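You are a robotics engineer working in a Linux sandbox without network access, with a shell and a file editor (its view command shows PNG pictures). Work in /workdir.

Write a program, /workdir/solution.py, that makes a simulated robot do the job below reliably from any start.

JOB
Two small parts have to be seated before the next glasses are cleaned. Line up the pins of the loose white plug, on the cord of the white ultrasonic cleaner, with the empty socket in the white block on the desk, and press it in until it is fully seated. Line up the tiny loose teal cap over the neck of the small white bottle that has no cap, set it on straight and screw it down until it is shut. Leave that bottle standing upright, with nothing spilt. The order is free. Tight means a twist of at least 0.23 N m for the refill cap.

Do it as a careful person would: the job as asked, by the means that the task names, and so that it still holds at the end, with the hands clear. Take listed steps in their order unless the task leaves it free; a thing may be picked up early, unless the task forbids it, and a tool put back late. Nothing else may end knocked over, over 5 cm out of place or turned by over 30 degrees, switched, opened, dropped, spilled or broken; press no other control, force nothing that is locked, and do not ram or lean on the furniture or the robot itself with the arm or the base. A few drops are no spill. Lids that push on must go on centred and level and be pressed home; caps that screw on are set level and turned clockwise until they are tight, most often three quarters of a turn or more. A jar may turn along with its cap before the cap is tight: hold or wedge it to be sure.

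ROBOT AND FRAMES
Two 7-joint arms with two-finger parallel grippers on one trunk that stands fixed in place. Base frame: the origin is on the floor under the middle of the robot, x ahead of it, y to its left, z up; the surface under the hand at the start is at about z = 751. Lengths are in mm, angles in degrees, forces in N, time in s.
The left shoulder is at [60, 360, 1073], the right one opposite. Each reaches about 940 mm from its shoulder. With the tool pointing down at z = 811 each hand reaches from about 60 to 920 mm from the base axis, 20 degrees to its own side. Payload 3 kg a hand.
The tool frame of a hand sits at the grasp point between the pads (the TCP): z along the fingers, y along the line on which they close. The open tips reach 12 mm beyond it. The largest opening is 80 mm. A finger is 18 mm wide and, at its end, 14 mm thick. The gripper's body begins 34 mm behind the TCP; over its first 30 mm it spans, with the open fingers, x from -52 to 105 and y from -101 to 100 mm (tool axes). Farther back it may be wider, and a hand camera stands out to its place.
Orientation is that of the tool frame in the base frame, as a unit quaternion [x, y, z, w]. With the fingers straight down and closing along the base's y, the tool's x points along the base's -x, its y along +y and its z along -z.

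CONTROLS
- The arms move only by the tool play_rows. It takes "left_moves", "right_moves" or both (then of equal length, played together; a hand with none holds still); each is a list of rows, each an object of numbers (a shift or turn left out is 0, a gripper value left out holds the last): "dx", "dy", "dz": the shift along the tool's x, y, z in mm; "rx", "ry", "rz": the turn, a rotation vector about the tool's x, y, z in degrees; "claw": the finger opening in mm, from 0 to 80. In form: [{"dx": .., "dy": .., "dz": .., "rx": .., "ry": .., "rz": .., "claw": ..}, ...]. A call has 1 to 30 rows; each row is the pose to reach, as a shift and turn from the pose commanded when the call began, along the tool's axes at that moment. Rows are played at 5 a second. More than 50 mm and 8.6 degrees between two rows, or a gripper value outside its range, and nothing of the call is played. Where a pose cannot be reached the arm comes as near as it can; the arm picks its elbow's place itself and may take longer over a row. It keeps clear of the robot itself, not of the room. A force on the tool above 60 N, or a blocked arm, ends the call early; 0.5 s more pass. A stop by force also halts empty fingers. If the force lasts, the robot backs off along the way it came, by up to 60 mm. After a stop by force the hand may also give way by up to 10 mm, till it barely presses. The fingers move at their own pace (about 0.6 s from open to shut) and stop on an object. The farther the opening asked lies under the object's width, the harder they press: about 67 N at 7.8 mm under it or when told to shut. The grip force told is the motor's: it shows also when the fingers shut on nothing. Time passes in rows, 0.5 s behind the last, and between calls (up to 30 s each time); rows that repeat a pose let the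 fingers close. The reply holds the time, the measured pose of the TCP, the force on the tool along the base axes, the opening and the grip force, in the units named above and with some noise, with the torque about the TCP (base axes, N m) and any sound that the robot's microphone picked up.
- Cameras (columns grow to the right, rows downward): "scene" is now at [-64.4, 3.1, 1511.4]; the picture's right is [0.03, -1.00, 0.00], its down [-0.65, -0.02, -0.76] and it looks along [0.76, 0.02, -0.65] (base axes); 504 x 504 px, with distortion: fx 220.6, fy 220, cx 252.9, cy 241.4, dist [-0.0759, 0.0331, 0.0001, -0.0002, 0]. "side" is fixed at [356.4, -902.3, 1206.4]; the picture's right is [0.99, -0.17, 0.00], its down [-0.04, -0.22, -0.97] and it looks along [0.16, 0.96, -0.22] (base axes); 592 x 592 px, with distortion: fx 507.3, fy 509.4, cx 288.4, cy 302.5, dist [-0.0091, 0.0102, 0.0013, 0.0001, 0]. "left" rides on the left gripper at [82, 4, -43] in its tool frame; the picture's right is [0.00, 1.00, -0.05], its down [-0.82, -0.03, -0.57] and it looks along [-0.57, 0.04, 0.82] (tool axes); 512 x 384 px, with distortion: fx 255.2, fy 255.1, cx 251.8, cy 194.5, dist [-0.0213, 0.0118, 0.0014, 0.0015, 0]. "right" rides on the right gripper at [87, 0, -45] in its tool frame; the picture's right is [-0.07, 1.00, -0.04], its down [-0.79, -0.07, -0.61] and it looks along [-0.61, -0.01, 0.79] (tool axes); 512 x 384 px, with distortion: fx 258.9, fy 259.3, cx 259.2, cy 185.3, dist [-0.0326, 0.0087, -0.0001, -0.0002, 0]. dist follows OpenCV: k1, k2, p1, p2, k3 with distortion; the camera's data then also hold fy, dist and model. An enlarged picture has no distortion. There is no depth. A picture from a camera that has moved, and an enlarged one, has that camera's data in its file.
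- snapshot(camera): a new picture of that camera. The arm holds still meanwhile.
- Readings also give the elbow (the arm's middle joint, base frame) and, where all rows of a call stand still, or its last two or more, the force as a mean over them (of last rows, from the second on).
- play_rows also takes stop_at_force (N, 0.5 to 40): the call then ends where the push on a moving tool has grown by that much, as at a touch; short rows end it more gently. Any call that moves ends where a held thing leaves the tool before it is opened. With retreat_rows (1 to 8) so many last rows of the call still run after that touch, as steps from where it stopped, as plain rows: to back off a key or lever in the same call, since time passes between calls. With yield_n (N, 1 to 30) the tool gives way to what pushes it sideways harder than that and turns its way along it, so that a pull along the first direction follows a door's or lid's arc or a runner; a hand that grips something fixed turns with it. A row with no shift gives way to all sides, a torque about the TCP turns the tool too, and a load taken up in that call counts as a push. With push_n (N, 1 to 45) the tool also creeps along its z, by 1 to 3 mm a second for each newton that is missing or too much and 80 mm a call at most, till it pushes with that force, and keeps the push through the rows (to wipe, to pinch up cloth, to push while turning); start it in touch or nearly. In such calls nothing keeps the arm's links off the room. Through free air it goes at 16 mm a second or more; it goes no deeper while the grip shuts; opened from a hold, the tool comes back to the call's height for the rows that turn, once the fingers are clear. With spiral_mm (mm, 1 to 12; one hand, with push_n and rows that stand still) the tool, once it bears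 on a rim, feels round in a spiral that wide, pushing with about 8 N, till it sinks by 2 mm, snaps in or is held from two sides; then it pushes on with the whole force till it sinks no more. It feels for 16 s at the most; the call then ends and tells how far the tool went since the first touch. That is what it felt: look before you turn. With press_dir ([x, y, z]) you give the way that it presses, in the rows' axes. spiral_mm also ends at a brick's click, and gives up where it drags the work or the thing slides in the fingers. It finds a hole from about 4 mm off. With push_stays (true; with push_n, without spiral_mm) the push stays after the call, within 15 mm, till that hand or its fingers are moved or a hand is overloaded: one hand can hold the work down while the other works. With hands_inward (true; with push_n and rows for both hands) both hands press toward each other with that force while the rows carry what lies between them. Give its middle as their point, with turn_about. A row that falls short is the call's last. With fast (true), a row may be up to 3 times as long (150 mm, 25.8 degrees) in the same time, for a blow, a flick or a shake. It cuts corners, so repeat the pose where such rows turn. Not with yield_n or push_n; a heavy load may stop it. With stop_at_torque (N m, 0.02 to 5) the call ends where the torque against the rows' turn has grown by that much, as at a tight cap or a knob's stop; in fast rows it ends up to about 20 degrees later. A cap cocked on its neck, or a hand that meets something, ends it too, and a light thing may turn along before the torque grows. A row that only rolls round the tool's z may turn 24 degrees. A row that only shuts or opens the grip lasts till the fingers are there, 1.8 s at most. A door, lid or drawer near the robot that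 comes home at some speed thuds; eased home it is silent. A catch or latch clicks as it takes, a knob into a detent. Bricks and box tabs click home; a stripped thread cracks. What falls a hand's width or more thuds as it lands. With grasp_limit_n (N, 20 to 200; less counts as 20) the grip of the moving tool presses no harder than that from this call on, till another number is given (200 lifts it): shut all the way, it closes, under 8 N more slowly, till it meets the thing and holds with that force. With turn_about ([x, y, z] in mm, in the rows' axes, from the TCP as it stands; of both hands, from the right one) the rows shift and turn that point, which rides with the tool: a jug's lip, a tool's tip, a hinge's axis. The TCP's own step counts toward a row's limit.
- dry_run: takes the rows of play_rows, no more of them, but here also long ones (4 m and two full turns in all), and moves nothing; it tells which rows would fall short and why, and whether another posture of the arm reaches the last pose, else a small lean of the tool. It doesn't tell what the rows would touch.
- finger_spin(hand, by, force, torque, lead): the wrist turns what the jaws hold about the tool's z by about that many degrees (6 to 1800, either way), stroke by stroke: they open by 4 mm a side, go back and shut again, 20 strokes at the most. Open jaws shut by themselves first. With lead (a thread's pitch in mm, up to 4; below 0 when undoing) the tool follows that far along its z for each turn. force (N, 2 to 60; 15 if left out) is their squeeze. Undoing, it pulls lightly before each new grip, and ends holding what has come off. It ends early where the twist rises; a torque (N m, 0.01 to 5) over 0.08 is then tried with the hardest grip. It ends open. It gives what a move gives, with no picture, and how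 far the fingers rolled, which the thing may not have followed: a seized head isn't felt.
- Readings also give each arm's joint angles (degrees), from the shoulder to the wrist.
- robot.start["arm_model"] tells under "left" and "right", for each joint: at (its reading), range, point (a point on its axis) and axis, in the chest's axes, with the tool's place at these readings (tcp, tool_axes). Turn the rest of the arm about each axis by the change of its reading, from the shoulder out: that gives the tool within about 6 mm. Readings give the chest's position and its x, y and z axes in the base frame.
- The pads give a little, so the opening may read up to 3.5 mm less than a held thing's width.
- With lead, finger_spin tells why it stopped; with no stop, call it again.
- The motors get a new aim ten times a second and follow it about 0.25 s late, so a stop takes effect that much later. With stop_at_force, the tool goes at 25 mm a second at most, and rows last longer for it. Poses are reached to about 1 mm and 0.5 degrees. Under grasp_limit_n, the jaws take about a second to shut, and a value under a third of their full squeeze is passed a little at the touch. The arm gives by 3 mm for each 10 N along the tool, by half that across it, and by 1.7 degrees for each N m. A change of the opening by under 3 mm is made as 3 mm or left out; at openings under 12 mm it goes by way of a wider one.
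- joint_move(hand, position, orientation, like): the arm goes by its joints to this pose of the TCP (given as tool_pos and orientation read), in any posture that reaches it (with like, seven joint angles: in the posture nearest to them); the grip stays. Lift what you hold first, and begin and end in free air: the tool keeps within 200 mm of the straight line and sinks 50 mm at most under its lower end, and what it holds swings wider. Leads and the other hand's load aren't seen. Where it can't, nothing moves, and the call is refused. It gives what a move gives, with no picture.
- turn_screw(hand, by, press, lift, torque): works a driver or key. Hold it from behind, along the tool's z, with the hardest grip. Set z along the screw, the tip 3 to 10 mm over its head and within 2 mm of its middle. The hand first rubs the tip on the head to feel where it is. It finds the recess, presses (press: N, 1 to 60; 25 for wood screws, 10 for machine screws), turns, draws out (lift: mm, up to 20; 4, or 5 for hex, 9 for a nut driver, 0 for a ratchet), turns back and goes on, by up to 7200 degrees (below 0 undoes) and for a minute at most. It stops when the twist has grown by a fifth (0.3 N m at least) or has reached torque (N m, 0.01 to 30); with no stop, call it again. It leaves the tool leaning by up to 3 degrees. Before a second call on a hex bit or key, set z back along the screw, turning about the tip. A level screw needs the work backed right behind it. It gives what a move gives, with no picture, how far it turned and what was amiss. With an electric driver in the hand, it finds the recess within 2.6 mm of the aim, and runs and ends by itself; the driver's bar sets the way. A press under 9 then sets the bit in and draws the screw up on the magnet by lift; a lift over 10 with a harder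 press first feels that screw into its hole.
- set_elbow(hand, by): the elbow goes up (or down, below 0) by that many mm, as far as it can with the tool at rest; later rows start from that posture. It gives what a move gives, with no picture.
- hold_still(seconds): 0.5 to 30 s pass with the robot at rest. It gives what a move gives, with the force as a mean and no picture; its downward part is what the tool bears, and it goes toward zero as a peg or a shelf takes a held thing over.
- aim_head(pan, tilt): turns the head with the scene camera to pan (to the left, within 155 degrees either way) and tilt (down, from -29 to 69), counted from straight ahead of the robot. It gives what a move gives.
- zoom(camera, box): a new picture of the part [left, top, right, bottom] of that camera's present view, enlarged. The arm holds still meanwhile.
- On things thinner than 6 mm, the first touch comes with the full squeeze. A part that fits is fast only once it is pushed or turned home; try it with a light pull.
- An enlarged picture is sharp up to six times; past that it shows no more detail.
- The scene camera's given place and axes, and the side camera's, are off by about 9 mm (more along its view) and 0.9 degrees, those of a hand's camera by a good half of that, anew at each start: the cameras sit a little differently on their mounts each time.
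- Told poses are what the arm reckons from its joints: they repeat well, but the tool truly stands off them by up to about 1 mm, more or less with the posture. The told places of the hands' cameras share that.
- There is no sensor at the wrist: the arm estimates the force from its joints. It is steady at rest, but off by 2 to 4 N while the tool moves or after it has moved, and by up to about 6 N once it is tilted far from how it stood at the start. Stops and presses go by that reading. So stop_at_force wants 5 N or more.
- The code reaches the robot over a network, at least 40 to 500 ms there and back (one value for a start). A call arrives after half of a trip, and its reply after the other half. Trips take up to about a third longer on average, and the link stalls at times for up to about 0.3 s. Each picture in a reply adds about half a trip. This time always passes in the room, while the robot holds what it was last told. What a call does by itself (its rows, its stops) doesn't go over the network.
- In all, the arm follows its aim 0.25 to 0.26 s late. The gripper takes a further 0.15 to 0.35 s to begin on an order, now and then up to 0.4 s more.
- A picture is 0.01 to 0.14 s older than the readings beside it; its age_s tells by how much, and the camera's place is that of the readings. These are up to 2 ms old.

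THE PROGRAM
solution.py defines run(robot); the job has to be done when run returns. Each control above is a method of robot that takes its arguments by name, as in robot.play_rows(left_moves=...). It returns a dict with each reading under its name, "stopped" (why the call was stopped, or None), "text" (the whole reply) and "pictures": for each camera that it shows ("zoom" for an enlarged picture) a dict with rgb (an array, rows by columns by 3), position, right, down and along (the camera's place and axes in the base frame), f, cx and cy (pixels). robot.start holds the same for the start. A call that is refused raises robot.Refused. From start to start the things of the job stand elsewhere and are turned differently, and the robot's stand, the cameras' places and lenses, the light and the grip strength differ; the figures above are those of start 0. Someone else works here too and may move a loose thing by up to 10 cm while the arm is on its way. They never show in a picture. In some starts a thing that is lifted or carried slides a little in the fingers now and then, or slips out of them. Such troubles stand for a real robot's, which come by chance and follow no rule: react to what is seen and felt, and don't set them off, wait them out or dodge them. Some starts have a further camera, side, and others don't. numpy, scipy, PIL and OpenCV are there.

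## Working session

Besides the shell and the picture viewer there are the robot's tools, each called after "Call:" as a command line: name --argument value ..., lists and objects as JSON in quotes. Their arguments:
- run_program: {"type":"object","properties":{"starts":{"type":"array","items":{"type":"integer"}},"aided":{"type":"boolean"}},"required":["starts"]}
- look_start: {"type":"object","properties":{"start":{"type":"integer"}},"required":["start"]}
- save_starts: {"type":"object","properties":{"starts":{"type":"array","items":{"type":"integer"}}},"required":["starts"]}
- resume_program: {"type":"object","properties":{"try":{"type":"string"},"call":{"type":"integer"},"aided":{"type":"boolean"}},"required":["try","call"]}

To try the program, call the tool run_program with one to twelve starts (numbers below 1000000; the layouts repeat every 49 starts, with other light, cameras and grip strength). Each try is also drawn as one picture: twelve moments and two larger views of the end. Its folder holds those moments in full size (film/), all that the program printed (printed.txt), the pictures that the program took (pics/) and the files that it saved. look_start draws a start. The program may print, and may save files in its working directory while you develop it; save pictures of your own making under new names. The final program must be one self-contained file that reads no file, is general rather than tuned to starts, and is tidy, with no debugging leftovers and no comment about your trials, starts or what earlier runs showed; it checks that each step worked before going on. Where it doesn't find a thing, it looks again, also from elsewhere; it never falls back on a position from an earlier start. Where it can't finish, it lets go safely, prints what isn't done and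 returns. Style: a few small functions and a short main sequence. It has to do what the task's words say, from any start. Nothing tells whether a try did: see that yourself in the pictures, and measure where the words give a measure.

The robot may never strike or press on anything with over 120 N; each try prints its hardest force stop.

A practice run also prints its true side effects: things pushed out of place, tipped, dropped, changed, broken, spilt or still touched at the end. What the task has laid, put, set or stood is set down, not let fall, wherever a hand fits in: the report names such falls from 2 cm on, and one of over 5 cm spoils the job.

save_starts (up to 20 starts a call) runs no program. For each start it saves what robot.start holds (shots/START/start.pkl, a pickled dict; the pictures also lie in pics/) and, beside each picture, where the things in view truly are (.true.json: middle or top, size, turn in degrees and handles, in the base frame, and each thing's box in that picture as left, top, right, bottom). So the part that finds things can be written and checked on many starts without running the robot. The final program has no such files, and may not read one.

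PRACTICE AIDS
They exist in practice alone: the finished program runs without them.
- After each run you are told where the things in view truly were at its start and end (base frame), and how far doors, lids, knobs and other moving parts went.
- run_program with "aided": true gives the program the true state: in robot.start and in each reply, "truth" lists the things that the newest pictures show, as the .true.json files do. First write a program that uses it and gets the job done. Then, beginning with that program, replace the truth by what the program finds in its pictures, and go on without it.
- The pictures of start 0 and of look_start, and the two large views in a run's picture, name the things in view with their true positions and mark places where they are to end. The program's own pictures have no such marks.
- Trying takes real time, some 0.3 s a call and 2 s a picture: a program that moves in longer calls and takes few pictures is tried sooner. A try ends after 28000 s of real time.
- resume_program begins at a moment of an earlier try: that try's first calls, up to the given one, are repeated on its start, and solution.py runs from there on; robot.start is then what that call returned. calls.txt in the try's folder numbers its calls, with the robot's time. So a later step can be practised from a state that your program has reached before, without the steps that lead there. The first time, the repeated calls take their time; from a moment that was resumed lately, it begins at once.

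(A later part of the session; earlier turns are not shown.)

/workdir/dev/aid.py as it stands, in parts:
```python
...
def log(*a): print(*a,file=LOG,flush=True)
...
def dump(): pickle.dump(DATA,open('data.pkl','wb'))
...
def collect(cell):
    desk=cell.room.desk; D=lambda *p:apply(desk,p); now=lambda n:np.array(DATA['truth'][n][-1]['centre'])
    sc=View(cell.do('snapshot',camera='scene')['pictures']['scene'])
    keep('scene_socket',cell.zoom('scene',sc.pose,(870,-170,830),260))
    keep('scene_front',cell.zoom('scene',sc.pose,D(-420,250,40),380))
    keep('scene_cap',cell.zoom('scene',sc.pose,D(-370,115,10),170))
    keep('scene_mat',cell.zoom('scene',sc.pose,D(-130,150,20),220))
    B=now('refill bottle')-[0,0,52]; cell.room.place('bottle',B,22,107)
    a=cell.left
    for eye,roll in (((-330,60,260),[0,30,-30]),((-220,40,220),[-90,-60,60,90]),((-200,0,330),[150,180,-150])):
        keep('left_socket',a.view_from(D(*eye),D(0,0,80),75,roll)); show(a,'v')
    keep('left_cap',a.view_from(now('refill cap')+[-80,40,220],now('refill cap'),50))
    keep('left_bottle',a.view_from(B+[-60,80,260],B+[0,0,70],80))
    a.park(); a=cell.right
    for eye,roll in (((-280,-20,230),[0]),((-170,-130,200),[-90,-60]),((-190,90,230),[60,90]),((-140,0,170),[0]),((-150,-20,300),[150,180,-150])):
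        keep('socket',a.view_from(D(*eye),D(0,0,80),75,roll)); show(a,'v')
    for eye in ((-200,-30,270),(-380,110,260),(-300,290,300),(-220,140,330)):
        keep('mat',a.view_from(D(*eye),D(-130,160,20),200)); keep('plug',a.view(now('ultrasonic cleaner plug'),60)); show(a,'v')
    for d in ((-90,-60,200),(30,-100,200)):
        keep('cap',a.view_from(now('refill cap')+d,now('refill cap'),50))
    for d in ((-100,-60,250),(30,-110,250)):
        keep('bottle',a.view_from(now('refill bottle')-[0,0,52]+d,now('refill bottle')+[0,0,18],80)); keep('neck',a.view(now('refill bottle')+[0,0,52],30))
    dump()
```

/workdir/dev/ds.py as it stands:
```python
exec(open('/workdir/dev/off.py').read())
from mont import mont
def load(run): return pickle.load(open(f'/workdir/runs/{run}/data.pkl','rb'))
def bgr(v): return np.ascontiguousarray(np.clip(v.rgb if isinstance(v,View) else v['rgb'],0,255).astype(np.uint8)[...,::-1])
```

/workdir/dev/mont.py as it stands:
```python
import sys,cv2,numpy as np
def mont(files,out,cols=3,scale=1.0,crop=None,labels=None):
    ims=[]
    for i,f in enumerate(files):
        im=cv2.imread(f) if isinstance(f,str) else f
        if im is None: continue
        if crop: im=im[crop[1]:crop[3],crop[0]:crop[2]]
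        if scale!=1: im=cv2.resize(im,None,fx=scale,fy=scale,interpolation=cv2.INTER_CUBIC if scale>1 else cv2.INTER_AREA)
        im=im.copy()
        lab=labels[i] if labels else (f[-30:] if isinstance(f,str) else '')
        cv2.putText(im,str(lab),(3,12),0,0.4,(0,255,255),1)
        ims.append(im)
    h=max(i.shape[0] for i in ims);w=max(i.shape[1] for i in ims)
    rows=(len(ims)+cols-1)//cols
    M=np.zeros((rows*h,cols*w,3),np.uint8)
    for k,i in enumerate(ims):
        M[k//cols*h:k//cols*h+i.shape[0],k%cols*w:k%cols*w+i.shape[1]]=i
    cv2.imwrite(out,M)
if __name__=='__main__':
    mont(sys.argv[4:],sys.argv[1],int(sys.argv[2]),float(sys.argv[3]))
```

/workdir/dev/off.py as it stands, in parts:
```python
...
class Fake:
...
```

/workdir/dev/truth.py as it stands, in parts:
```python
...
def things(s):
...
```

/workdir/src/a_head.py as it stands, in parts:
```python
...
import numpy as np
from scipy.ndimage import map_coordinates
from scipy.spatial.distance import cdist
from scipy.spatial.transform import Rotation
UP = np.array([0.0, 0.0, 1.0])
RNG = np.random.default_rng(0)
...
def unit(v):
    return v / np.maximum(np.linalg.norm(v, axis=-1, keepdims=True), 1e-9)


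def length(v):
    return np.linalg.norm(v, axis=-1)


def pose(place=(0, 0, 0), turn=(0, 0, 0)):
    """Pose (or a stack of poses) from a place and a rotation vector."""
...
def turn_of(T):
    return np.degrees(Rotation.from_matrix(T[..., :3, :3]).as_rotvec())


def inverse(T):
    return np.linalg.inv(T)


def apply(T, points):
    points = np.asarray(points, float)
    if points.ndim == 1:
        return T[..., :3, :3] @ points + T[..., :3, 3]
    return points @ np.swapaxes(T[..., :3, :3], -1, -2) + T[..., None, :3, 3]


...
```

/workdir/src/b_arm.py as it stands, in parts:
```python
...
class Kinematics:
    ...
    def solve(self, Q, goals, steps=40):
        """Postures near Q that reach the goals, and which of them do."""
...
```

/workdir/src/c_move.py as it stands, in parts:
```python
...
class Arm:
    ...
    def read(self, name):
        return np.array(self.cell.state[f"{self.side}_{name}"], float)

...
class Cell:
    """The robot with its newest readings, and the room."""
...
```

View /tmp/m.png

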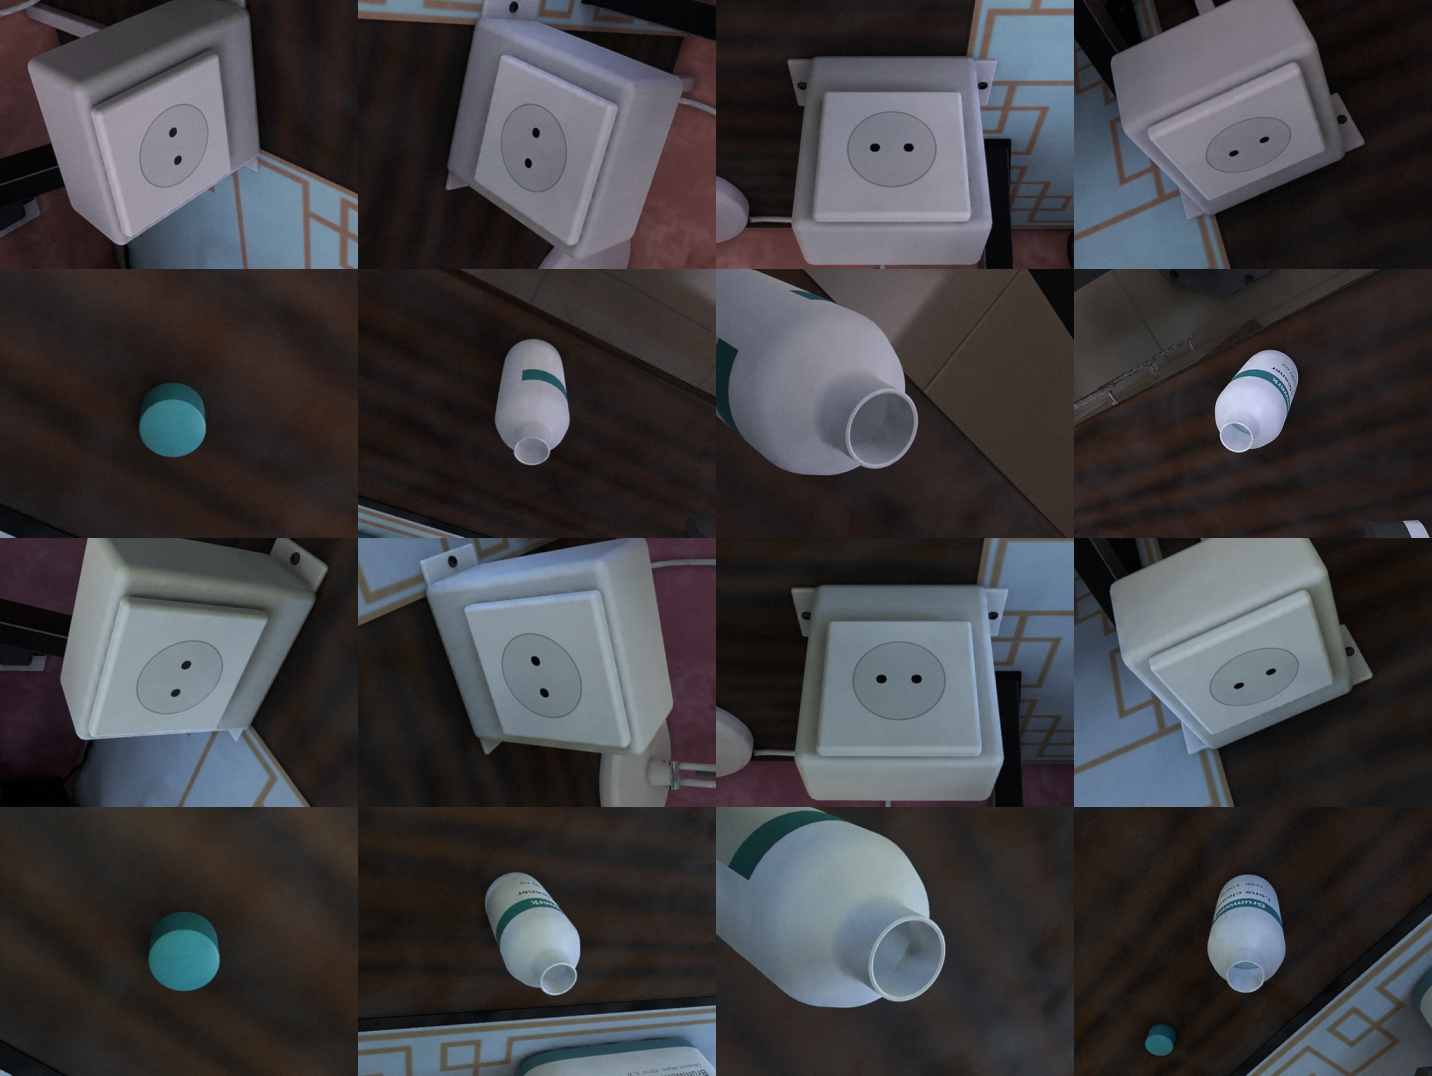

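```bash
cd /workdir && python3 - <<'EOF'
s=open('src/a_head.py').read()
s=s.replace("from scipy.ndimage import map_coordinates\n","from scipy import ndimage\nfrom scipy.optimize import least_squares\n")
open('src/a_head.py','w').write(s)
EOF
cat > src/d_view.py <<'EOF'
# ---------------------------------------------------------------- pictures

class View:
    """A picture with its camera."""

    def __init__(self, picture, correction=np.eye(4)):
        self.rgb = cv2.GaussianBlur(np.asarray(picture["rgb"], np.float32), (0, 0), 1)
        axes = np.array([picture[name] for name in ("right", "down", "along")]).T
        self.pose = pose(picture["position"], turn_of(axes)) @ correction
        self.focal, self.middle = picture["f"], np.array([picture["cx"], picture["cy"]])
        self.size = np.array(self.rgb.shape[1::-1])
        light = np.log(self.rgb + 20)
        self.tones = 3 * light - 2 * light.mean(2, keepdims=True)

    def project(self, points):
        local = apply(inverse(self.pose), points)
        return self.middle + self.focal * local[..., :2] / local[..., 2:]

    def rays(self, pixels):
        return unit(np.insert(pixels - self.middle, 2, self.focal, -1)) @ self.pose[:3, :3].T

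    def on_level(self, pixels, height):
        eye, rays = self.pose[:3, 3], self.rays(pixels)
        return eye + rays * (height - eye[2]) / rays[..., 2:]

    def scale(self, point):
        """Pixels to the mm at that point."""
        return self.focal / apply(inverse(self.pose), point)[..., 2]

    def disc(self, height, width):
        """A filter kernel of that width in mm, for things at that height in the middle of the picture."""
        size = int(width * self.scale(self.on_level(self.size / 2, height))) | 1
        return cv2.getStructuringElement(cv2.MORPH_ELLIPSE, (size, size))


def sample(image, pixels):
    return cv2.remap(image, pixels.astype(np.float32), None, cv2.INTER_LINEAR, borderMode=cv2.BORDER_REPLICATE)


def find_holes(view, height):
    """Pixels of the socket's left and right hole: a pair of black dots on a wide, light ground."""
    grey = view.rgb.mean(2)
    ground = cv2.morphologyEx(grey, cv2.MORPH_CLOSE, view.disc(height, 10))
    dark = 0.65 - grey / (ground + 1)
    labels, count = ndimage.label(dark > 0)
    dots = np.reshape(ndimage.center_of_mass(dark, labels, range(1, count + 1)), (-1, 2))[:, ::-1]
    places = view.on_level(dots, height)
    pairs = dots[np.argwhere(length(places[:, None] - places - (0, 19, 0)) < 6)]
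    if len(pairs):
        light = sample(cv2.erode(ground, view.disc(height, 30)), pairs).min(1)
        if light.max() > 0.4 * np.percentile(grey, 97):
            return pairs[light.argmax()]


def calibrate(sights, desk):
    """From sights of the holes (camera, view, pixels): the desk frame and how each camera really sits."""
    spreads = {"scene": [6, 6, 9, 0.6, 0.6, 0.6], "left": [3, 3, 4, 0.35, 0.35, 0.35], "right": [3, 3, 4, 0.35, 0.35, 0.35]}

    def unpack(x):
        errors = x[4:].reshape(3, 6) * list(spreads.values())
        return desk @ pose(x[:3], x[3] * UP), dict(zip(spreads, pose(errors[:, :3], errors[:, 3:])))

    def misses(x):
        frame, corrections = unpack(x)
        holes, found = apply(frame, [(0, 9.5, 80), (0, -9.5, 80)]), [x[4:]]
        for camera, view, pixels in sights:
            local = apply(inverse(view.pose @ corrections[camera]), holes)
            a, b = (pixels - view.middle) * local[:, 2:] / view.focal - local[:, :2]
            found += [(a + b) / 0.8, (a - b) * view.scale(holes[0]) / 0.15]
        return np.concatenate(found)

    r = least_squares(misses, np.zeros(22), loss="soft_l1", f_scale=2)
    calibrate.r = r
    return unpack(r.x)


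EOF
cat > /tmp/c.py <<'EOF'
exec(open('/workdir/dev/ds.py').read())
R=['019_start0','019_start20','019_start28','019_start38','018_start38']
for r in R:
    D=load(r); S=D['truth']['socket'][0]; td=pose(S['centre'],(0,0,S['yaw']+90))@pose((-11,0,-80))
    v=View(D['scene_socket'][0]); px=find_holes(v,831); P=v.on_level(px,831); sights=[('scene',v,px)]
    for cam,tag in (('left','left_socket'),('right','socket')):
        for p in D[tag]:
            v=View(p); sights.append((cam,v,find_holes(v,831)))
    desk,corr=calibrate(sights,pose(P.mean(0)-[0,0,80]))
    e=inverse(td)@desk; print(r,P.mean(0)-apply(td,(0,0,80)),e[:3,3],turn_of(e)[2].round(2),[np.r_[c[:3,3],turn_of(c)] for c in corr.values()])
    print((calibrate.r.fun[18:].reshape(-1,4)*[.4,.4,.15,.15]).T)
EOF
python3 /tmp/c.py
```

```text
019_start0 [-12.29  13.98   0.  ] [ 1.33 -1.1  -0.91] -0.2 [array([  0.77,  -1.06, -11.31,   0.32,   0.45,   0.51]), array([ 1.96, -2.84, -9.37,  0.17,  0.17, -0.25]), array([ 1.34, -3.24, -1.23,  0.65,  0.14,  0.29])]
[[ -0.    -0.02   0.36  -0.38   0.08  -0.18  -0.51  -0.17   1.23]
 [  0.     0.01   0.13  -0.1    0.1    1.01   0.05   0.07 -38.25]
 [  0.19  -0.01   0.04   0.11   0.15   0.11  -0.1    0.2    8.11]
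 [  0.09   0.05   0.02   0.03   0.01  -0.06  -0.01  -0.02  -3.63]]
019_start20 [-15.46  19.05   3.  ] [-1.07 -0.15  1.65] 0.06 [array([ 3.18, -1.51,  0.48,  0.32,  0.6 ,  0.3 ]), array([-2.14,  1.91, -6.6 ,  0.02, -0.03,  0.27]), array([ 3.12,  8.5 ,  4.18,  0.12, -0.29, -0.11])]
[[ -0.01  -0.14  -0.15   0.35   0.24   1.25  -0.66   0.33  -2.08]
 [  0.01   0.12  -0.11  -0.04  -0.24   0.26   0.85   0.11 -35.69]
 [ -0.05   0.     0.    -0.     0.12   0.03  -0.06   0.12  14.71]
 [  0.05  -0.04  -0.05  -0.02  -0.03  -0.    -0.02  -0.01  -6.36]]
019_start28 [-0.44 -0.27 12.  ] [ 8.47 -2.26 -4.81] -0.72 [array([ 0.16,  1.29,  2.12, -0.32, -0.03,  0.22]), array([ 2.92,  2.61,  3.69,  0.04, -0.1 ,  0.28]), array([-3.51,  3.15,  6.09,  0.05, -0.67,  0.07])]
[[ -0.    -0.14  -1.5   30.83   0.66  -0.27  -4.14   0.19   0.46]
 [ -0.01   0.59   0.3  -17.75   0.04   6.68   0.78  -1.09 -34.7 ]
 [ -0.03   0.07   0.05  13.37   0.06  -0.07  -0.04   0.11   1.63]
 [  0.04   0.03  -0.11   7.83  -0.05   0.02  -0.14  -0.08  -0.24]]
019_start38 [ 5.52 17.4   8.  ] [12.46 -0.75 -4.94] 0.9 [array([ 3.98,  1.08,  7.12, -0.29,  0.81, -0.65]), array([ 5.1 , -2.74, 20.71, -0.28,  0.14, -0.36]), array([  5.01, -39.26,  50.56,  -8.66,  -1.52,  -0.6 ])]
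[[ -0.02  -0.12  -2.12  31.94  78.8    0.28  -2.53   0.12  -0.63]
 [ -0.     0.09   2.13 -13.6  -64.9    2.53   0.29   1.31 -28.13]
 [ -0.12   0.08   0.26   3.38   0.44   0.8    1.56  -3.35  -0.07]
 [ -0.15   0.09  -0.12   1.77   1.61  -0.01   0.73  -0.19   0.04]]
018_start38 [ 5.52 17.39  8.  ] [2.16 0.06 0.59] 0.17 [array([ 3.38,  1.75,  0.92, -0.37,  0.77, -0.36]), array([ 5.06, -2.5 , 11.76, -0.2 ,  0.03, -0.11]), array([ 1.22, -2.3 , 13.9 , -0.19, -0.43, -0.32])]
[[ -0.01  -0.29  -0.72   2.     0.52   0.66  -0.99   0.55 -21.99]
 [ -0.01   0.26   0.88 -35.8   -0.15   2.8    1.4   -0.61 -24.58]
 [ -0.02  -0.25  -0.12  -2.31   0.09  -0.07  -0.01  -0.01   8.63]
 [ -0.09  -0.19   0.26  -1.25  -0.     0.2   -0.02  -0.08  -4.01]]
```

```bash
cd /workdir && python3 - <<'EOF'
s=open('src/d_view.py').read()
i=s.index("    pairs = dots["); j=s.index("def calibrate")
s=s[:i]+'''    best, found = 0.25, None
    for pair in np.argwhere(length(places[:, None] - places - (0, 19, 0)) < 6):
        around = places[pair].mean(0) + np.r_[circle(3), circle(19)][:, ::-1]
        light = sample(grey, view.project(around[None]))
        contrast = (light.min() - sample(grey, dots[None, pair]).max()) / (light.max() + 10)
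        if contrast > best:
            best, found = contrast, dots[pair]
    print(best)
    return found


'''+s[j:]
s=s.replace('''def sample(''','''def circle(radius, height=0.0):
    angles = np.linspace(0, 2 * np.pi, 48, endpoint=False)
    return np.c_[radius * np.cos(angles), radius * np.sin(angles), np.full(48, height)]


def sample(''')
open('src/d_view.py','w').write(s)
EOF
python3 /tmp/c.py | tr '\n' ' ' | sed 's/ 01[89]_/\n&/g; s/\]\] /]]\n/g; s/\]  \[/]\n [/g; s/\[\[/\n[[/g'; sed -i '/print(best)/d' src/d_view.py
```

```text
0.7431245 0.80997884 0.8100193 0.8304491 0.7929723 0.72180307 0.77033806 0.7834909 0.7820885
 019_start0 [-12.29  13.98   0.  ] [ 0.54 -0.78 -0.31] -0.06 [array([  0.72,  -1.  , -11.55,   0.31,   0.45,   0.45]), array([  1.41,  -2.86, -10.32,   0.15,   0.25,  -0.33]), array([ 2.22, -4.79, -1.26,  0.35,  0.04,  0.23])] 
[[-0.   -0.14  0.22 -0.09  0.06  0.08 -0.13 -0.12  0.07]
 [ 0.   -0.03  0.09 -0.01  0.02  0.25  0.1   0.03 -0.36]
 [ 0.19 -0.01  0.04  0.13  0.    0.02 -0.07  0.06  0.  ]
 [ 0.08  0.04  0.02  0.01  0.03 -0.05  0.01 -0.   -0.01]]
0.7772178 0.81837827 0.8065318 0.8407095 0.7955676 0.70316446 0.7779835 0.7661623 0.7731744
 019_start20 [-15.46  19.05   3.  ] [-1.12 -0.41  0.88] 0.22 [array([ 3.26, -1.4 ,  0.85,  0.29,  0.62,  0.25]), array([-1.59,  2.6 , -5.96,  0.19, -0.08,  0.17]), array([ 1.58,  5.13,  5.29, -0.35, -0.08, -0.13])] 
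[[-0.01 -0.02 -0.3   0.37  0.09  0.24 -0.43  0.15 -0.12]
 [ 0.01  0.4   0.17 -0.82 -0.33 -0.1   0.12 -0.11  0.35]
 [-0.05  0.    0.01  0.01 -0.01  0.03 -0.07 -0.01 -0.01]
 [ 0.04 -0.04 -0.04 -0.04  0.03  0.02 -0.08  0.04 -0.06]]
0.7667901 0.7990884 0.8273707 0.82894033 0.77830315 0.7264985 0.76087046 0.7792634 0.78568107
 019_start28 [-0.44 -0.27 12.  ] [ 0.78  0.38 -1.09] -0.23 [array([-0.4 ,  1.92, -1.06, -0.4 , -0.06,  0.04]), array([ 1.42, -0.15, -4.17, -0.27,  0.3 ,  0.03]), array([-2.88,  3.59, -1.5 ,  0.15, -0.3 , -0.09])] 
[[ 0.   -0.23  0.    0.2   0.19 -0.13 -0.17  0.17 -0.01]
 [-0.01 -0.23  0.19  0.04  0.16  0.17 -0.17 -0.16 -0.05]
 [ 0.04 -0.04  0.03  0.01 -0.05 -0.02 -0.   -0.02  0.05]
 [ 0.   -0.05 -0.03  0.01 -0.    0.06 -0.06 -0.   -0.  ]]
0.7877912 0.81866896 0.7741769 0.8153393 0.79995394 0.67103434 0.76764554 0.8134383 0.7809843
 019_start38 [ 5.52 17.4   8.  ] [-1.19  0.28  1.03] 0.08 [array([ 3.21,  2.17, -0.66, -0.44,  0.76, -0.32]), array([ 3.84, -3.64,  6.21, -0.1 ,  0.21, -0.06]), array([ 0.12, -0.86, 11.04,  0.23, -0.24, -0.19])] 
[[-0.01 -0.29 -0.47  0.99  0.53  0.1  -0.22  0.1  -0.51]
 [-0.01 -0.29  0.19  0.14  0.23 -0.06 -0.49  0.14  0.13]
 [ 0.01 -0.03  0.08 -0.03  0.08 -0.08 -0.03 -0.01 -0.02]
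 [-0.08 -0.02 -0.02  0.04  0.04 -0.01  0.08 -0.01  0.02]]
0.78731805 0.8219263 0.78409153 0.83650434 0.82273906 0.6676116 0.7919267 0.81326324 0.7823013
 018_start38 [ 5.52 17.39  8.  ] [-2.64  0.18  2.33] 0.19 [array([ 3.16,  2.22, -1.51, -0.44,  0.77, -0.36]), array([ 3.15, -2.12,  4.57,  0.09,  0.27, -0.07]), array([-0.11, -0.07,  9.09,  0.31, -0.18, -0.25])] 
[[-0.01 -0.36 -0.33  0.86  0.08  0.05 -0.1   0.4  -0.45]
 [-0.01 -0.25 -0.13  0.46  0.15  0.01 -0.43  0.23  0.01]
 [ 0.02 -0.05  0.06 -0.    0.06 -0.05 -0.03 -0.05 -0.03]
 [-0.09  0.01 -0.06  0.06  0.05  0.05  0.07 -0.   -0.01]]
```

```bash
cd /workdir && sed -i 's/best, found = 0.25, None/best, found = 0.45, None/; s/\[6, 6, 9, 0.6, 0.6, 0.6\]/[5, 5, 11, 0.6, 0.6, 0.6]/; s/\[3, 3, 4, 0.35, 0.35, 0.35\]/[3, 3, 7, 0.3, 0.3, 0.3]/g' src/d_view.py && cat > src/e_fit.py <<'EOF'
# ---------------------------------------------------------------- shapes and their outlines

def turned(*profile):
    """Points of a body of revolution, from pairs of radius and height."""
    return np.concatenate([circle(*ring) for ring in profile])


def rounded_box(size, radius):
    ball = unit(np.array(list(itertools.product((-1, -0.4, -0.01, 0.01, 0.4, 1), repeat=3))))
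    return np.sign(ball) * (np.array(size) / 2 - radius) + radius * ball


# A shape is a list of convex parts. The origin is under the cap and the bottle, and in the plug's middle.
CAP = [turned((12.5, 0), (12.5, 15))]
BOTTLE = [turned((20, 0), (22, 2), (22, 75), (19, 84), (10, 91)), turned((10, 90), (10, 104))]
PLUG = [rounded_box((36, 40, 24), 4), apply(pose(turn=(90, 0, 0)), turned((4.5, 19), (4.5, 34))),
        *(turned((2, -11), (2, -29), (1, -31)) + (x, 0, 0) for x in (-9.5, 9.5))]


def outline(shape, place, view):
    """Points on the shape's silhouette, their pixels, and the outward directions there in the picture."""
    points, normals, hulls = [], [], []
    for part in shape:
        part = apply(place, part)
        ring = cv2.convexHull(view.project(part).astype(np.float32), returnPoints=False)[:, 0]
        corners = part[np.r_[ring, ring[0]]]
        pixels = view.project(corners)
        sides = np.diff(pixels, axis=0)
        outward = unit(sides[:, ::-1] * (1, -1))
        run = np.r_[0, length(sides).cumsum()]
        stops = np.arange(0, run[-1], view.scale(place[:3, 3]))
        points.append(np.array([np.interp(stops, run, values) for values in corners.T]).T)
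        normals.append(outward[np.searchsorted(run, stops, "right") - 1])
        hulls.append((outward, (outward * pixels[1:]).sum(1)))
    points, normals = np.concatenate(points), np.concatenate(normals)
    pixels = view.project(points)
    shown = ((pixels > 5) & (pixels < view.size - 5)).all(1)
    for outward, levels in hulls:
        shown &= (pixels @ outward.T - levels).max(1) > -0.1
    return points[shown], pixels[shown], normals[shown]


def edges(shape, place, view, reach):
    """For each outline point: how a change of pose moves it, the way to the nearby edge, its blur and its strength."""
    points, pixels, normals = outline(shape, place, view)
    if not len(points):
        return np.zeros((0, 9))
    ways, scale = np.linspace(-reach, reach, 31), view.scale(points)[:, None]
    line = pixels[:, None] + (ways * scale)[..., None] * normals[:, None]
    ahead, behind = (sample(view.tones, line + side * normals[:, None]) for side in (1.5, -1.5))
    change = length(ahead - behind) / (length(ahead + behind).mean(1, keepdims=True) + 100)
    odds = (change * np.exp(-(ways / reach) ** 2) + 1e-4) ** 4
    odds /= odds.sum(1, keepdims=True)
    way = odds @ ways
    rays = view.rays(pixels) @ view.pose[:3, :3]
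    across = np.c_[normals, -(normals * rays[:, :2]).sum(1) / rays[:, 2]] @ view.pose[:3, :3].T @ place[:3, :3]
    swing = np.radians(np.cross(apply(inverse(place), points), across))
    return np.c_[across, swing, way, odds @ ways ** 2 - way ** 2, np.tanh(change.max(1) / 0.04) ** 2]


def fit(shape, place, views, freedom, reaches=(8, 6, 4, 3, 2, 1.5, 1, 1, 0.7)):
    """Move the shape till its outline lies on edges. Gives the share of it that does, and the pose.

    freedom tells how far it may shift along and turn about each of its axes in one round.
    """
    for reach in reaches:
        found = np.concatenate([edges(shape, place, view, reach) for view in views])
        J, (way, blur, strength) = found[:, :6] * freedom, found[:, 6:].T
        weighted = J.T * strength / (blur + way ** 2 + (reach / 3) ** 2) / 5
        step = np.linalg.solve(weighted @ J + np.eye(6), weighted @ way) * freedom
        place = place @ pose(step[:3], step[3:])
    return Fit((strength * (abs(way) < reach / 2)).sum() / (len(way) + 1), place)


EOF
sed -i 's/^Plan = namedtuple.*/&\nFit = namedtuple("Fit", "share place")/' src/a_head.py
python3 - <<'EOF'
s=open('/workdir/src/d_view.py').read()
s=s.replace('''        light = np.log(self.rgb + 20)
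        self.tones = 3 * light - 2 * light.mean(2, keepdims=True)
''','''        self.tones = 3 * self.rgb - 2 * self.rgb.mean(2, keepdims=True)
''')
open('/workdir/src/d_view.py','w').write(s)
EOF
cat >> dev/ds.py <<'EOF'
def calib(D):
    v=View(D['scene_socket'][0]); px=find_holes(v,831); P=v.on_level(px,831); sights=[('scene',v,px)]
    for cam,tag in (('left','left_socket'),('right','socket')):
        for p in D[tag]:
            v=View(p); sights.append((cam,v,find_holes(v,831)))
    return calibrate(sights,pose(P.mean(0)-[0,0,80]))
def draw(v,shape,place,half=None):
    im=bgr(v); im=np.clip(im*(200/np.percentile(im,98)),0,255).astype(np.uint8)
    for p in outline(shape,place,v)[1]: cv2.circle(im,tuple((p*8).round().astype(int)),6,(0,0,255),-1,cv2.LINE_AA,3)
    if half:
        c=v.project(place[:3,3]); r=int(half*v.scale(place[:3,3])); im=cv2.resize(cv2.getRectSubPix(im,(2*r,2*r),tuple(c.round())),(300,300),interpolation=cv2.INTER_CUBIC)
    return im
EOF
cat > /tmp/c.py <<'EOF'
exec(open('/workdir/dev/ds.py').read())
from collections import Counter
for n in ('refill bottle','refill cap','ultrasonic cleaner plug','socket','ultrasonic cleaner'): print(n,Counter(tuple(things(k)[n]['size']) for k in range(60) if n in things(k)).most_common(5))
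R=['019_start0','019_start20','019_start28','019_start38']
ims=[];out={}
TURNS=[pose(turn=(0,0,a))@pose(turn=(0,b,0)) for a in (0,90,180,270) for b in (0,180)]
for r in R:
    D=load(r); desk,corr=calib(D); T=D['truth']
    V=[View(p,corr['right']) for p in D['plug']]; c=np.array(T['ultrasonic cleaner plug'][0]['centre']); t=time.time()
    F=(5,5,5,10,10,10)
    fits=[fit(PLUG[:1],pose(c+RNG.normal(size=3)*3,Rotation.random(random_state=k).as_rotvec(degrees=True)),V,F,(9,9,6,6,4,4,2,1)) for k in range(20)]
    print(np.sort([f.share for f in fits]))
    b=max(fits,key=lambda f:f.share)
    fits=[fit(PLUG,b.place@X,V,F,(4,3,2,1.5,1,.7)) for X in TURNS]; b=max(fits,key=lambda f:f.share)
    print(r,np.array([f.share for f in fits]),apply(inverse(b.place),c),np.degrees(np.arccos(b.place[2,2])).round(),T['ultrasonic cleaner plug'][0]['tilt'],'low',(apply(b.place,np.concatenate(PLUG))[:,2].min()-desk[2,3]).round(1),round(time.time()-t,1))
    ims+=[draw(v,PLUG,b.place,42) for v in V]; out[r]=b.place
pickle.dump(out,open('/tmp/plugs.pkl','wb'))
mont(ims,'/tmp/m.png',4,1)
EOF
python3 /tmp/c.py
```

```text
refill bottle [((44.0, 44.0, 104.0), 60)]
refill cap [((26.0, 26.0, 15.0), 42)]
ultrasonic cleaner plug [((36.0, 40.0, 43.0), 60)]
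socket [((84.0, 84.0, 22.0), 60)]
ultrasonic cleaner [((205.0, 125.0, 82.0), 57)]
[0.34 0.35 0.35 0.37 0.38 0.39 0.4  0.41 0.42 0.42 0.42 0.43 0.45 0.45 0.49 0.5  0.51 0.51 0.51 0.55]
019_start0 [0.63 0.61 0.43 0.41 0.6  0.58 0.45 0.42] [ 0.26  0.04 -9.51] 25.0 18 low 2.0 0.8
[0.38 0.39 0.4  0.4  0.4  0.4  0.43 0.43 0.44 0.45 0.45 0.46 0.47 0.55 0.55 0.56 0.56 0.58 0.6  0.68]
019_start20 [0.67 0.69 0.58 0.6  0.59 0.63 0.42 0.49] [ 0.02  0.81 -8.86] 20.0 14 low 0.9 0.8
[0.36 0.36 0.37 0.39 0.39 0.39 0.41 0.42 0.42 0.42 0.43 0.45 0.47 0.48 0.48 0.49 0.54 0.55 0.57 0.59]
019_start28 [0.59 0.64 0.45 0.48 0.47 0.51 0.46 0.47] [ 2.11  0.09 -8.91] 26.0 25 low 0.6 0.8
[0.36 0.37 0.38 0.4  0.41 0.41 0.42 0.43 0.43 0.43 0.43 0.44 0.44 0.45 0.48 0.49 0.52 0.55 0.55 0.68]
019_start38 [0.63 0.57 0.56 0.45 0.66 0.58 0.44 0.39] [-0.34 -0.89 -8.85] 30.0 28 low 1.0 0.8
```

View /tmp/m.png

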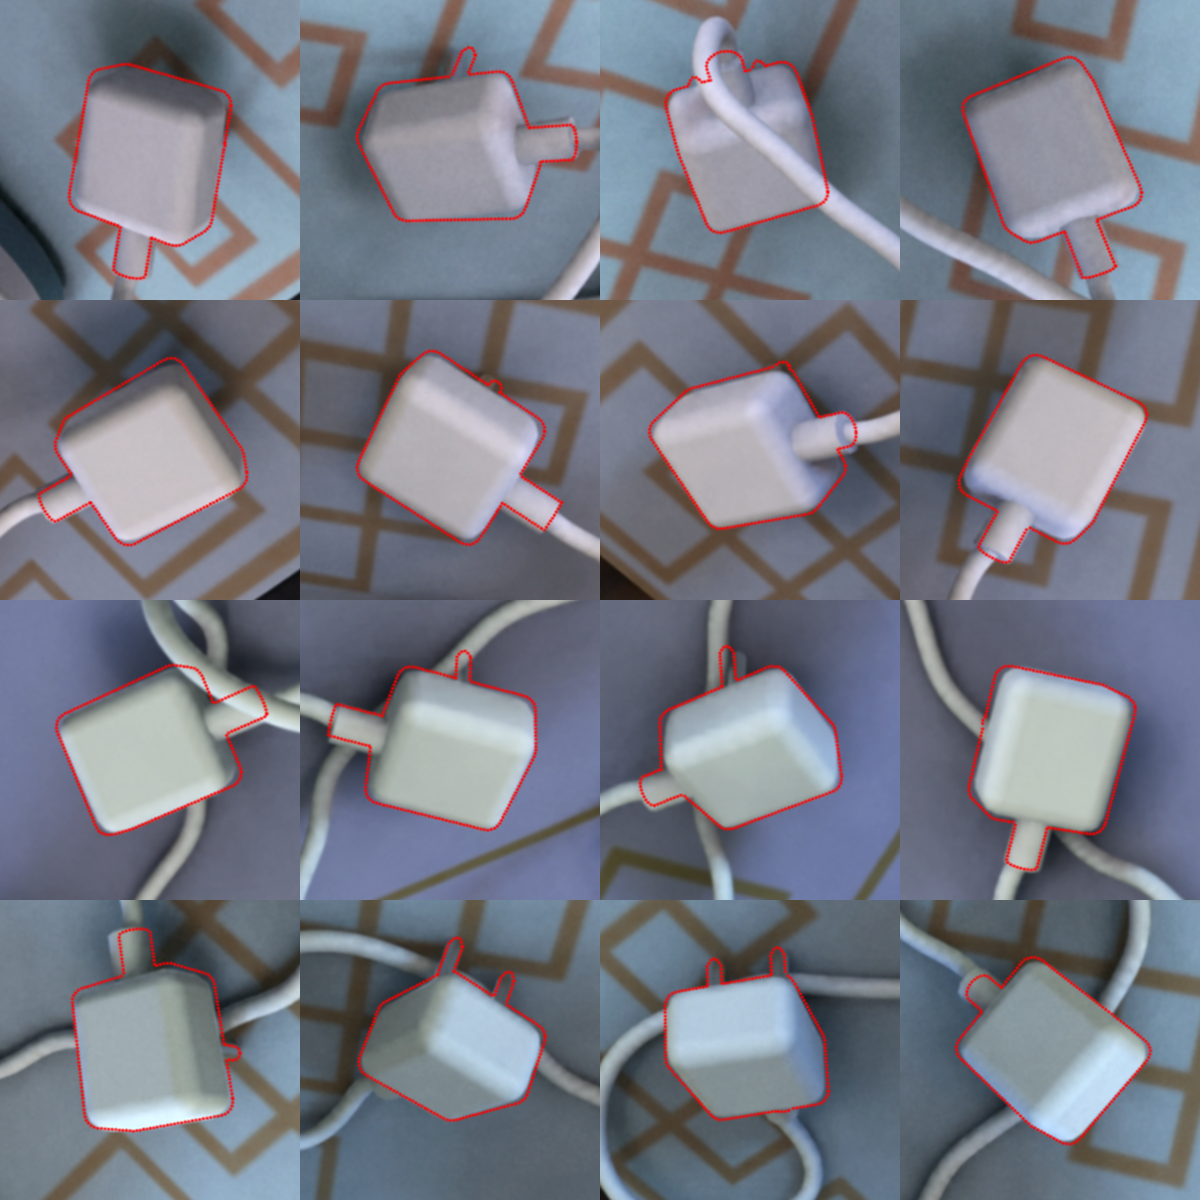

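```bash
cd /workdir && cat >> src/e_fit.py <<'EOF'
def whiteness(view, plug):
    """For each pixel, how much more its colour is like the plug's body than like the surroundings."""
    body = np.zeros(view.rgb.shape[:2], np.uint8)
    cv2.fillConvexPoly(body, cv2.convexHull(view.project(apply(plug, PLUG[0] * 0.93)).astype(np.int32)), 1)
    red, green, blue = np.log(view.rgb + 10).reshape(-1, 3).T
    bins = np.clip([(red + green) * 7 - 40, (red - green) * 40 + 20, (blue - green) * 40 + 20], 0, 39).astype(int)
    bins = np.ravel_multi_index(bins, (40,) * 3).reshape(body.shape)
    inside, outside = (np.bincount(bins[part], minlength=40 ** 3).reshape((40,) * 3) / part.sum() for part in (body > 0, body == 0))
    inside = np.maximum.accumulate(ndimage.gaussian_filter(inside, 0.8), axis=0)
    return (inside / (inside + 2 * ndimage.gaussian_filter(outside, 0.8) + 1e-5)).ravel()[bins].astype(np.float32)


EOF
cat > /tmp/c.py <<'EOF'
exec(open('/workdir/dev/ds.py').read())
R=['019_start0','019_start20','019_start28','019_start38']
ims=[];out=pickle.load(open('/tmp/plugs.pkl','rb'))
for r in R:
    D=load(r); desk,corr=calib(D); T=D['truth']; P=out[r]
    V=[View(p,corr['right']) for p in D['plug']]
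    W=[whiteness(v,P) for v in V]
    print([np.mean([sample(w,v.project(apply(P@pose(turn=(0,0,a)),PLUG[1]*[.5,1,.5]+[0,-1,0])[None,48:])).mean() for v,w in zip(V,W)]).round(2) for a in (0,90,180,270)])
    ims+=[cv2.cvtColor((w*255).astype(np.uint8),cv2.COLOR_GRAY2BGR) for w in W]
mont(ims,'/tmp/m.png',4,.5)
EOF
python3 /tmp/c.py
```

```text
[np.float32(0.82), np.float32(0.0), np.float32(0.08), np.float32(0.0)]
[np.float32(0.73), np.float32(0.03), np.float32(0.04), np.float32(0.02)]
[np.float32(0.8), np.float32(0.0), np.float32(0.0), np.float32(0.0)]
[np.float32(0.82), np.float32(0.14), np.float32(0.26), np.float32(0.21)]
```

View /tmp/m.png

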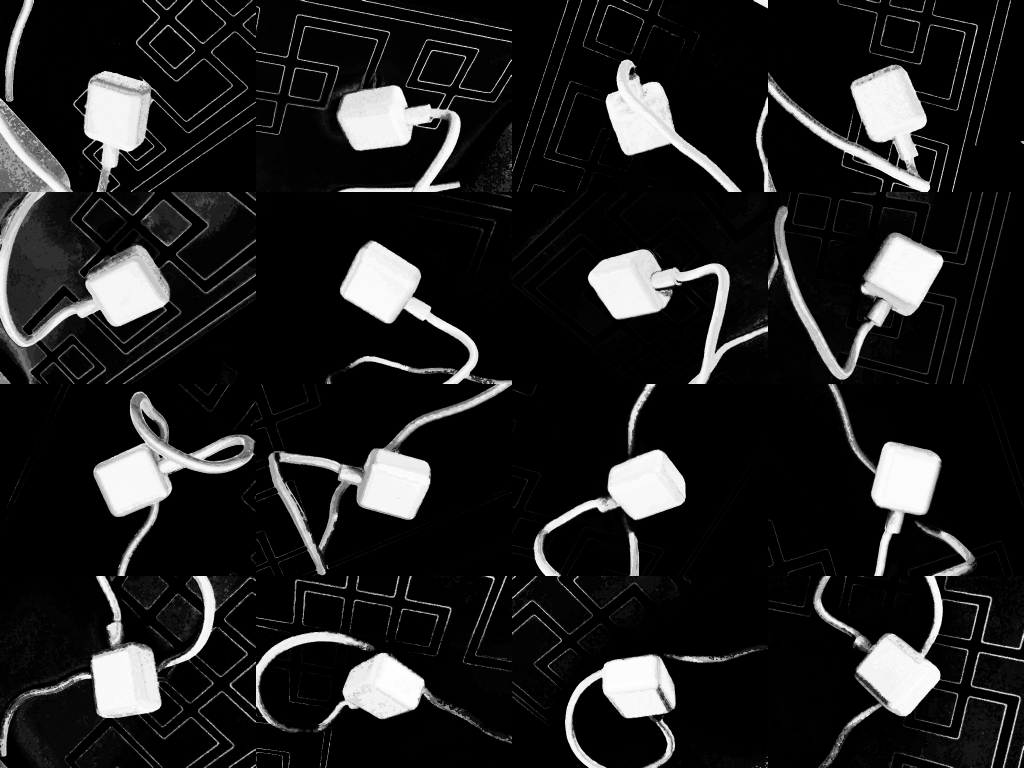

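```bash
cd /workdir && ls runs/013_start38/pics/*.png | tr '\n' ' '; python3 dev/mont.py /tmp/m.png 3 0.9 $(ls runs/019_start0/pics/*right.png | tail -1) $(ls runs/019_start38/pics/*right.png | tail -1) $(ls runs/019_start28/pics/*right.png | tail -1) $(ls runs/013_start38/pics/*right.png | tail -1) $(ls runs/013_start38/pics/*zoom.png | sed -n '4,5p')
```

```text
runs/013_start38/pics/000_left.png runs/013_start38/pics/000_right.png runs/013_start38/pics/000_scene.png runs/013_start38/pics/000_side.png runs/013_start38/pics/011_right.png runs/013_start38/pics/012_zoom.png runs/013_start38/pics/015_zoom.png runs/013_start38/pics/017_zoom.png runs/013_start38/pics/021_right.png runs/013_start38/pics/022_zoom.png runs/013_start38/pics/024_right.png runs/013_start38/pics/025_side.png runs/013_start38/pics/027_zoom.png runs/013_start38/pics/030_zoom.png runs/013_start38/pics/032_zoom.png runs/013_start38/pics/034_zoom.png runs/013_start38/pics/038_zoom.png runs/013_start38/pics/040_zoom.png 
```

View /tmp/m.png

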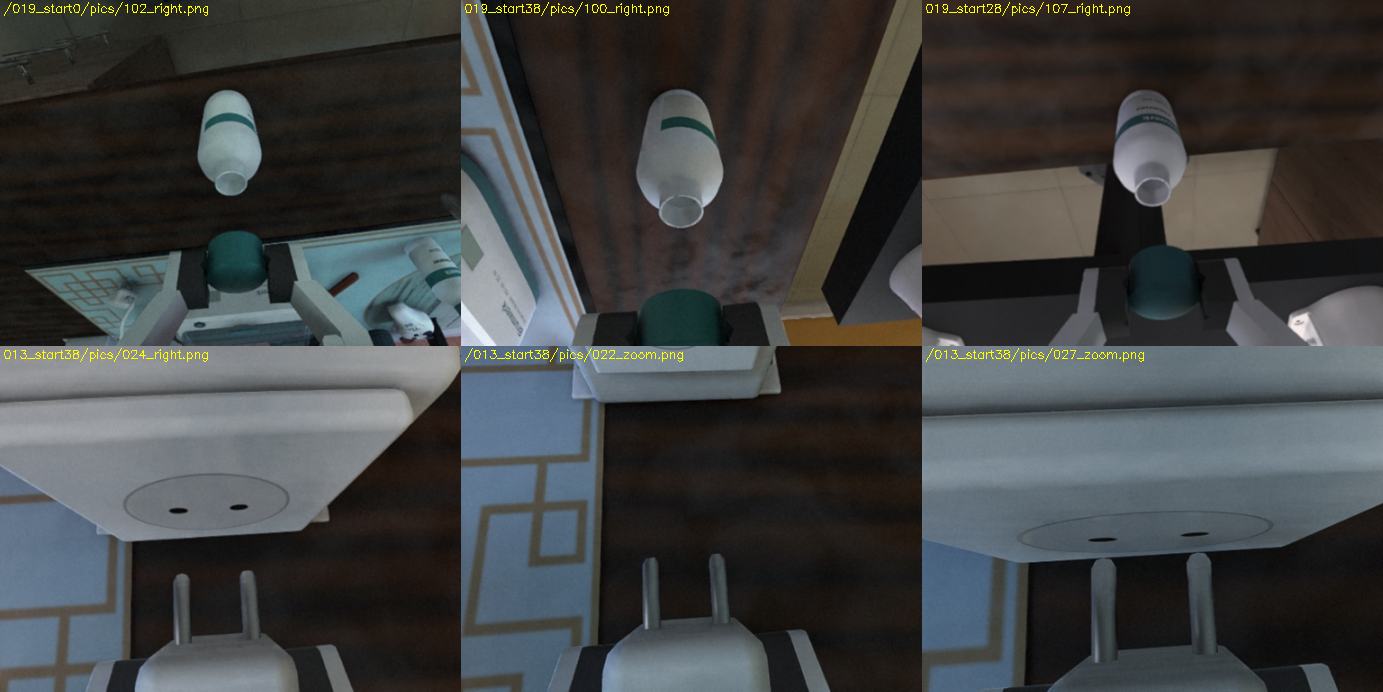

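```bash
cd /workdir && cat > /tmp/c.py <<'EOF'
exec(open('/workdir/dev/ds.py').read())
o=[]
for k in range(60):
    c=Cell(Fake(k))
    for a in (c.left,c.right):
        L=c.lenses[a.side]; bottom=unit(np.array([0,L.size[1]-L.middle[1],L.focal]))@a.mount[:3,:3].T
        o.append(a.mount[2,3]-a.mount[0,3]*bottom[2]/bottom[0])
print('z on the tool axis seen at the bottom edge',np.sort(o)[[0,30,60,90,100,110,115,118,119]])
R=['019_start0','019_start20','019_start28','019_start38']
ims=[];res=[]
for r in R:
    D=load(r); desk,corr=calib(D); T=D['truth']
    for name,shape,tags,dz in (('refill bottle',BOTTLE,('bottle','left_bottle'),52),('refill cap',CAP,('cap','left_cap'),7.5)):
        c=np.array(T[name][0]['centre'])-[0,0,dz]
        V=[View(p,corr['right']) for p in D[tags[0]]]+[View(p,corr['left']) for p in D[tags[1]]]
        F=[fit(shape,pose(c),[v],(5,5,5,0,0,0),(8,6,4,3,2,1.5,1,1,1,1,.7,.7)) for v in V]
        print(r,name,[(f.share.round(2).item(),f.place[:3,3]-c) for f in F])
        if dz>10:
            for v,f in zip(V,F):
                res.append(np.c_[outline(shape,f.place,v)[0][:,2]-f.place[2,3],edges(shape,f.place,v,1.5)[:,6]])
            v=View(D['neck'][1],corr['right']); ims.append(draw(v,shape,F[1].place)); ims.append(draw(V[0],shape,F[0].place))
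        else: ims.append(draw(V[0],shape,F[0].place,25))
res=np.concatenate(res)
print([(z,np.median(res[abs(res[:,0]-z)<2,1]).round(2).item()) for z in (0,3,8,20,40,60,70,75,78,81,84,87,90,94,98,104) if (abs(res[:,0]-z)<2).any()])
mont(ims[:6],'/tmp/m.png',3,1)
EOF
python3 /tmp/c.py
```

```text
z on the tool axis seen at the bottom edge [-27.44 -16.4  -12.1   -7.44  -5.25  -2.98   0.13   2.66   4.14]
019_start0 refill bottle [(1.0, array([ 1.22, -0.5 , -1.2 ])), (1.0, array([ 0.28, -0.09, -1.01])), (1.0, array([ 0.96, -0.93, -1.48]))]
019_start0 refill cap [(0.99, array([ 3.12,  1.48, -7.74])), (0.99, array([-1.11,  2.88, -7.55])), (0.99, array([ 3.32, -1.56, -8.94]))]
019_start20 refill bottle [(1.0, array([ 0.31, -0.71,  0.6 ])), (1.0, array([ 0.75, -0.3 ,  0.09])), (1.0, array([ 0.78, -0.15,  1.3 ]))]
019_start20 refill cap [(0.99, array([ 2.45,  0.9 , -6.22])), (0.99, array([-0.52,  2.04, -6.41])), (0.99, array([ 3.01, -1.29, -6.09]))]
019_start28 refill bottle [(1.0, array([ 0.66,  0.67, -1.43])), (1.0, array([-0.31,  1.01, -1.17])), (1.0, array([-0.23,  0.4 , -1.1 ]))]
019_start28 refill cap [(0.99, array([ 1.7 ,  2.8 , -7.24])), (0.99, array([-2.04,  3.91, -6.97])), (0.99, array([ 1.34, -0.83, -7.16]))]
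019_start38 refill bottle [(1.0, array([-0.22, -0.05,  1.61])), (1.0, array([ 0.02, -0.18,  1.46])), (1.0, array([-0.05,  0.27, -1.37]))]
019_start38 refill cap [(0.99, array([ 2.96,  2.76, -4.6 ])), (0.99, array([-0.19,  3.27, -4.81])), (0.99, array([ 1.97, -0.08, -6.23]))]
[(3, -0.16), (8, 0.17), (20, 0.26), (40, 0.34), (60, 0.14), (70, 0.16), (75, 0.23), (78, 0.28), (81, 0.21), (84, 0.08), (104, -0.24)]
```

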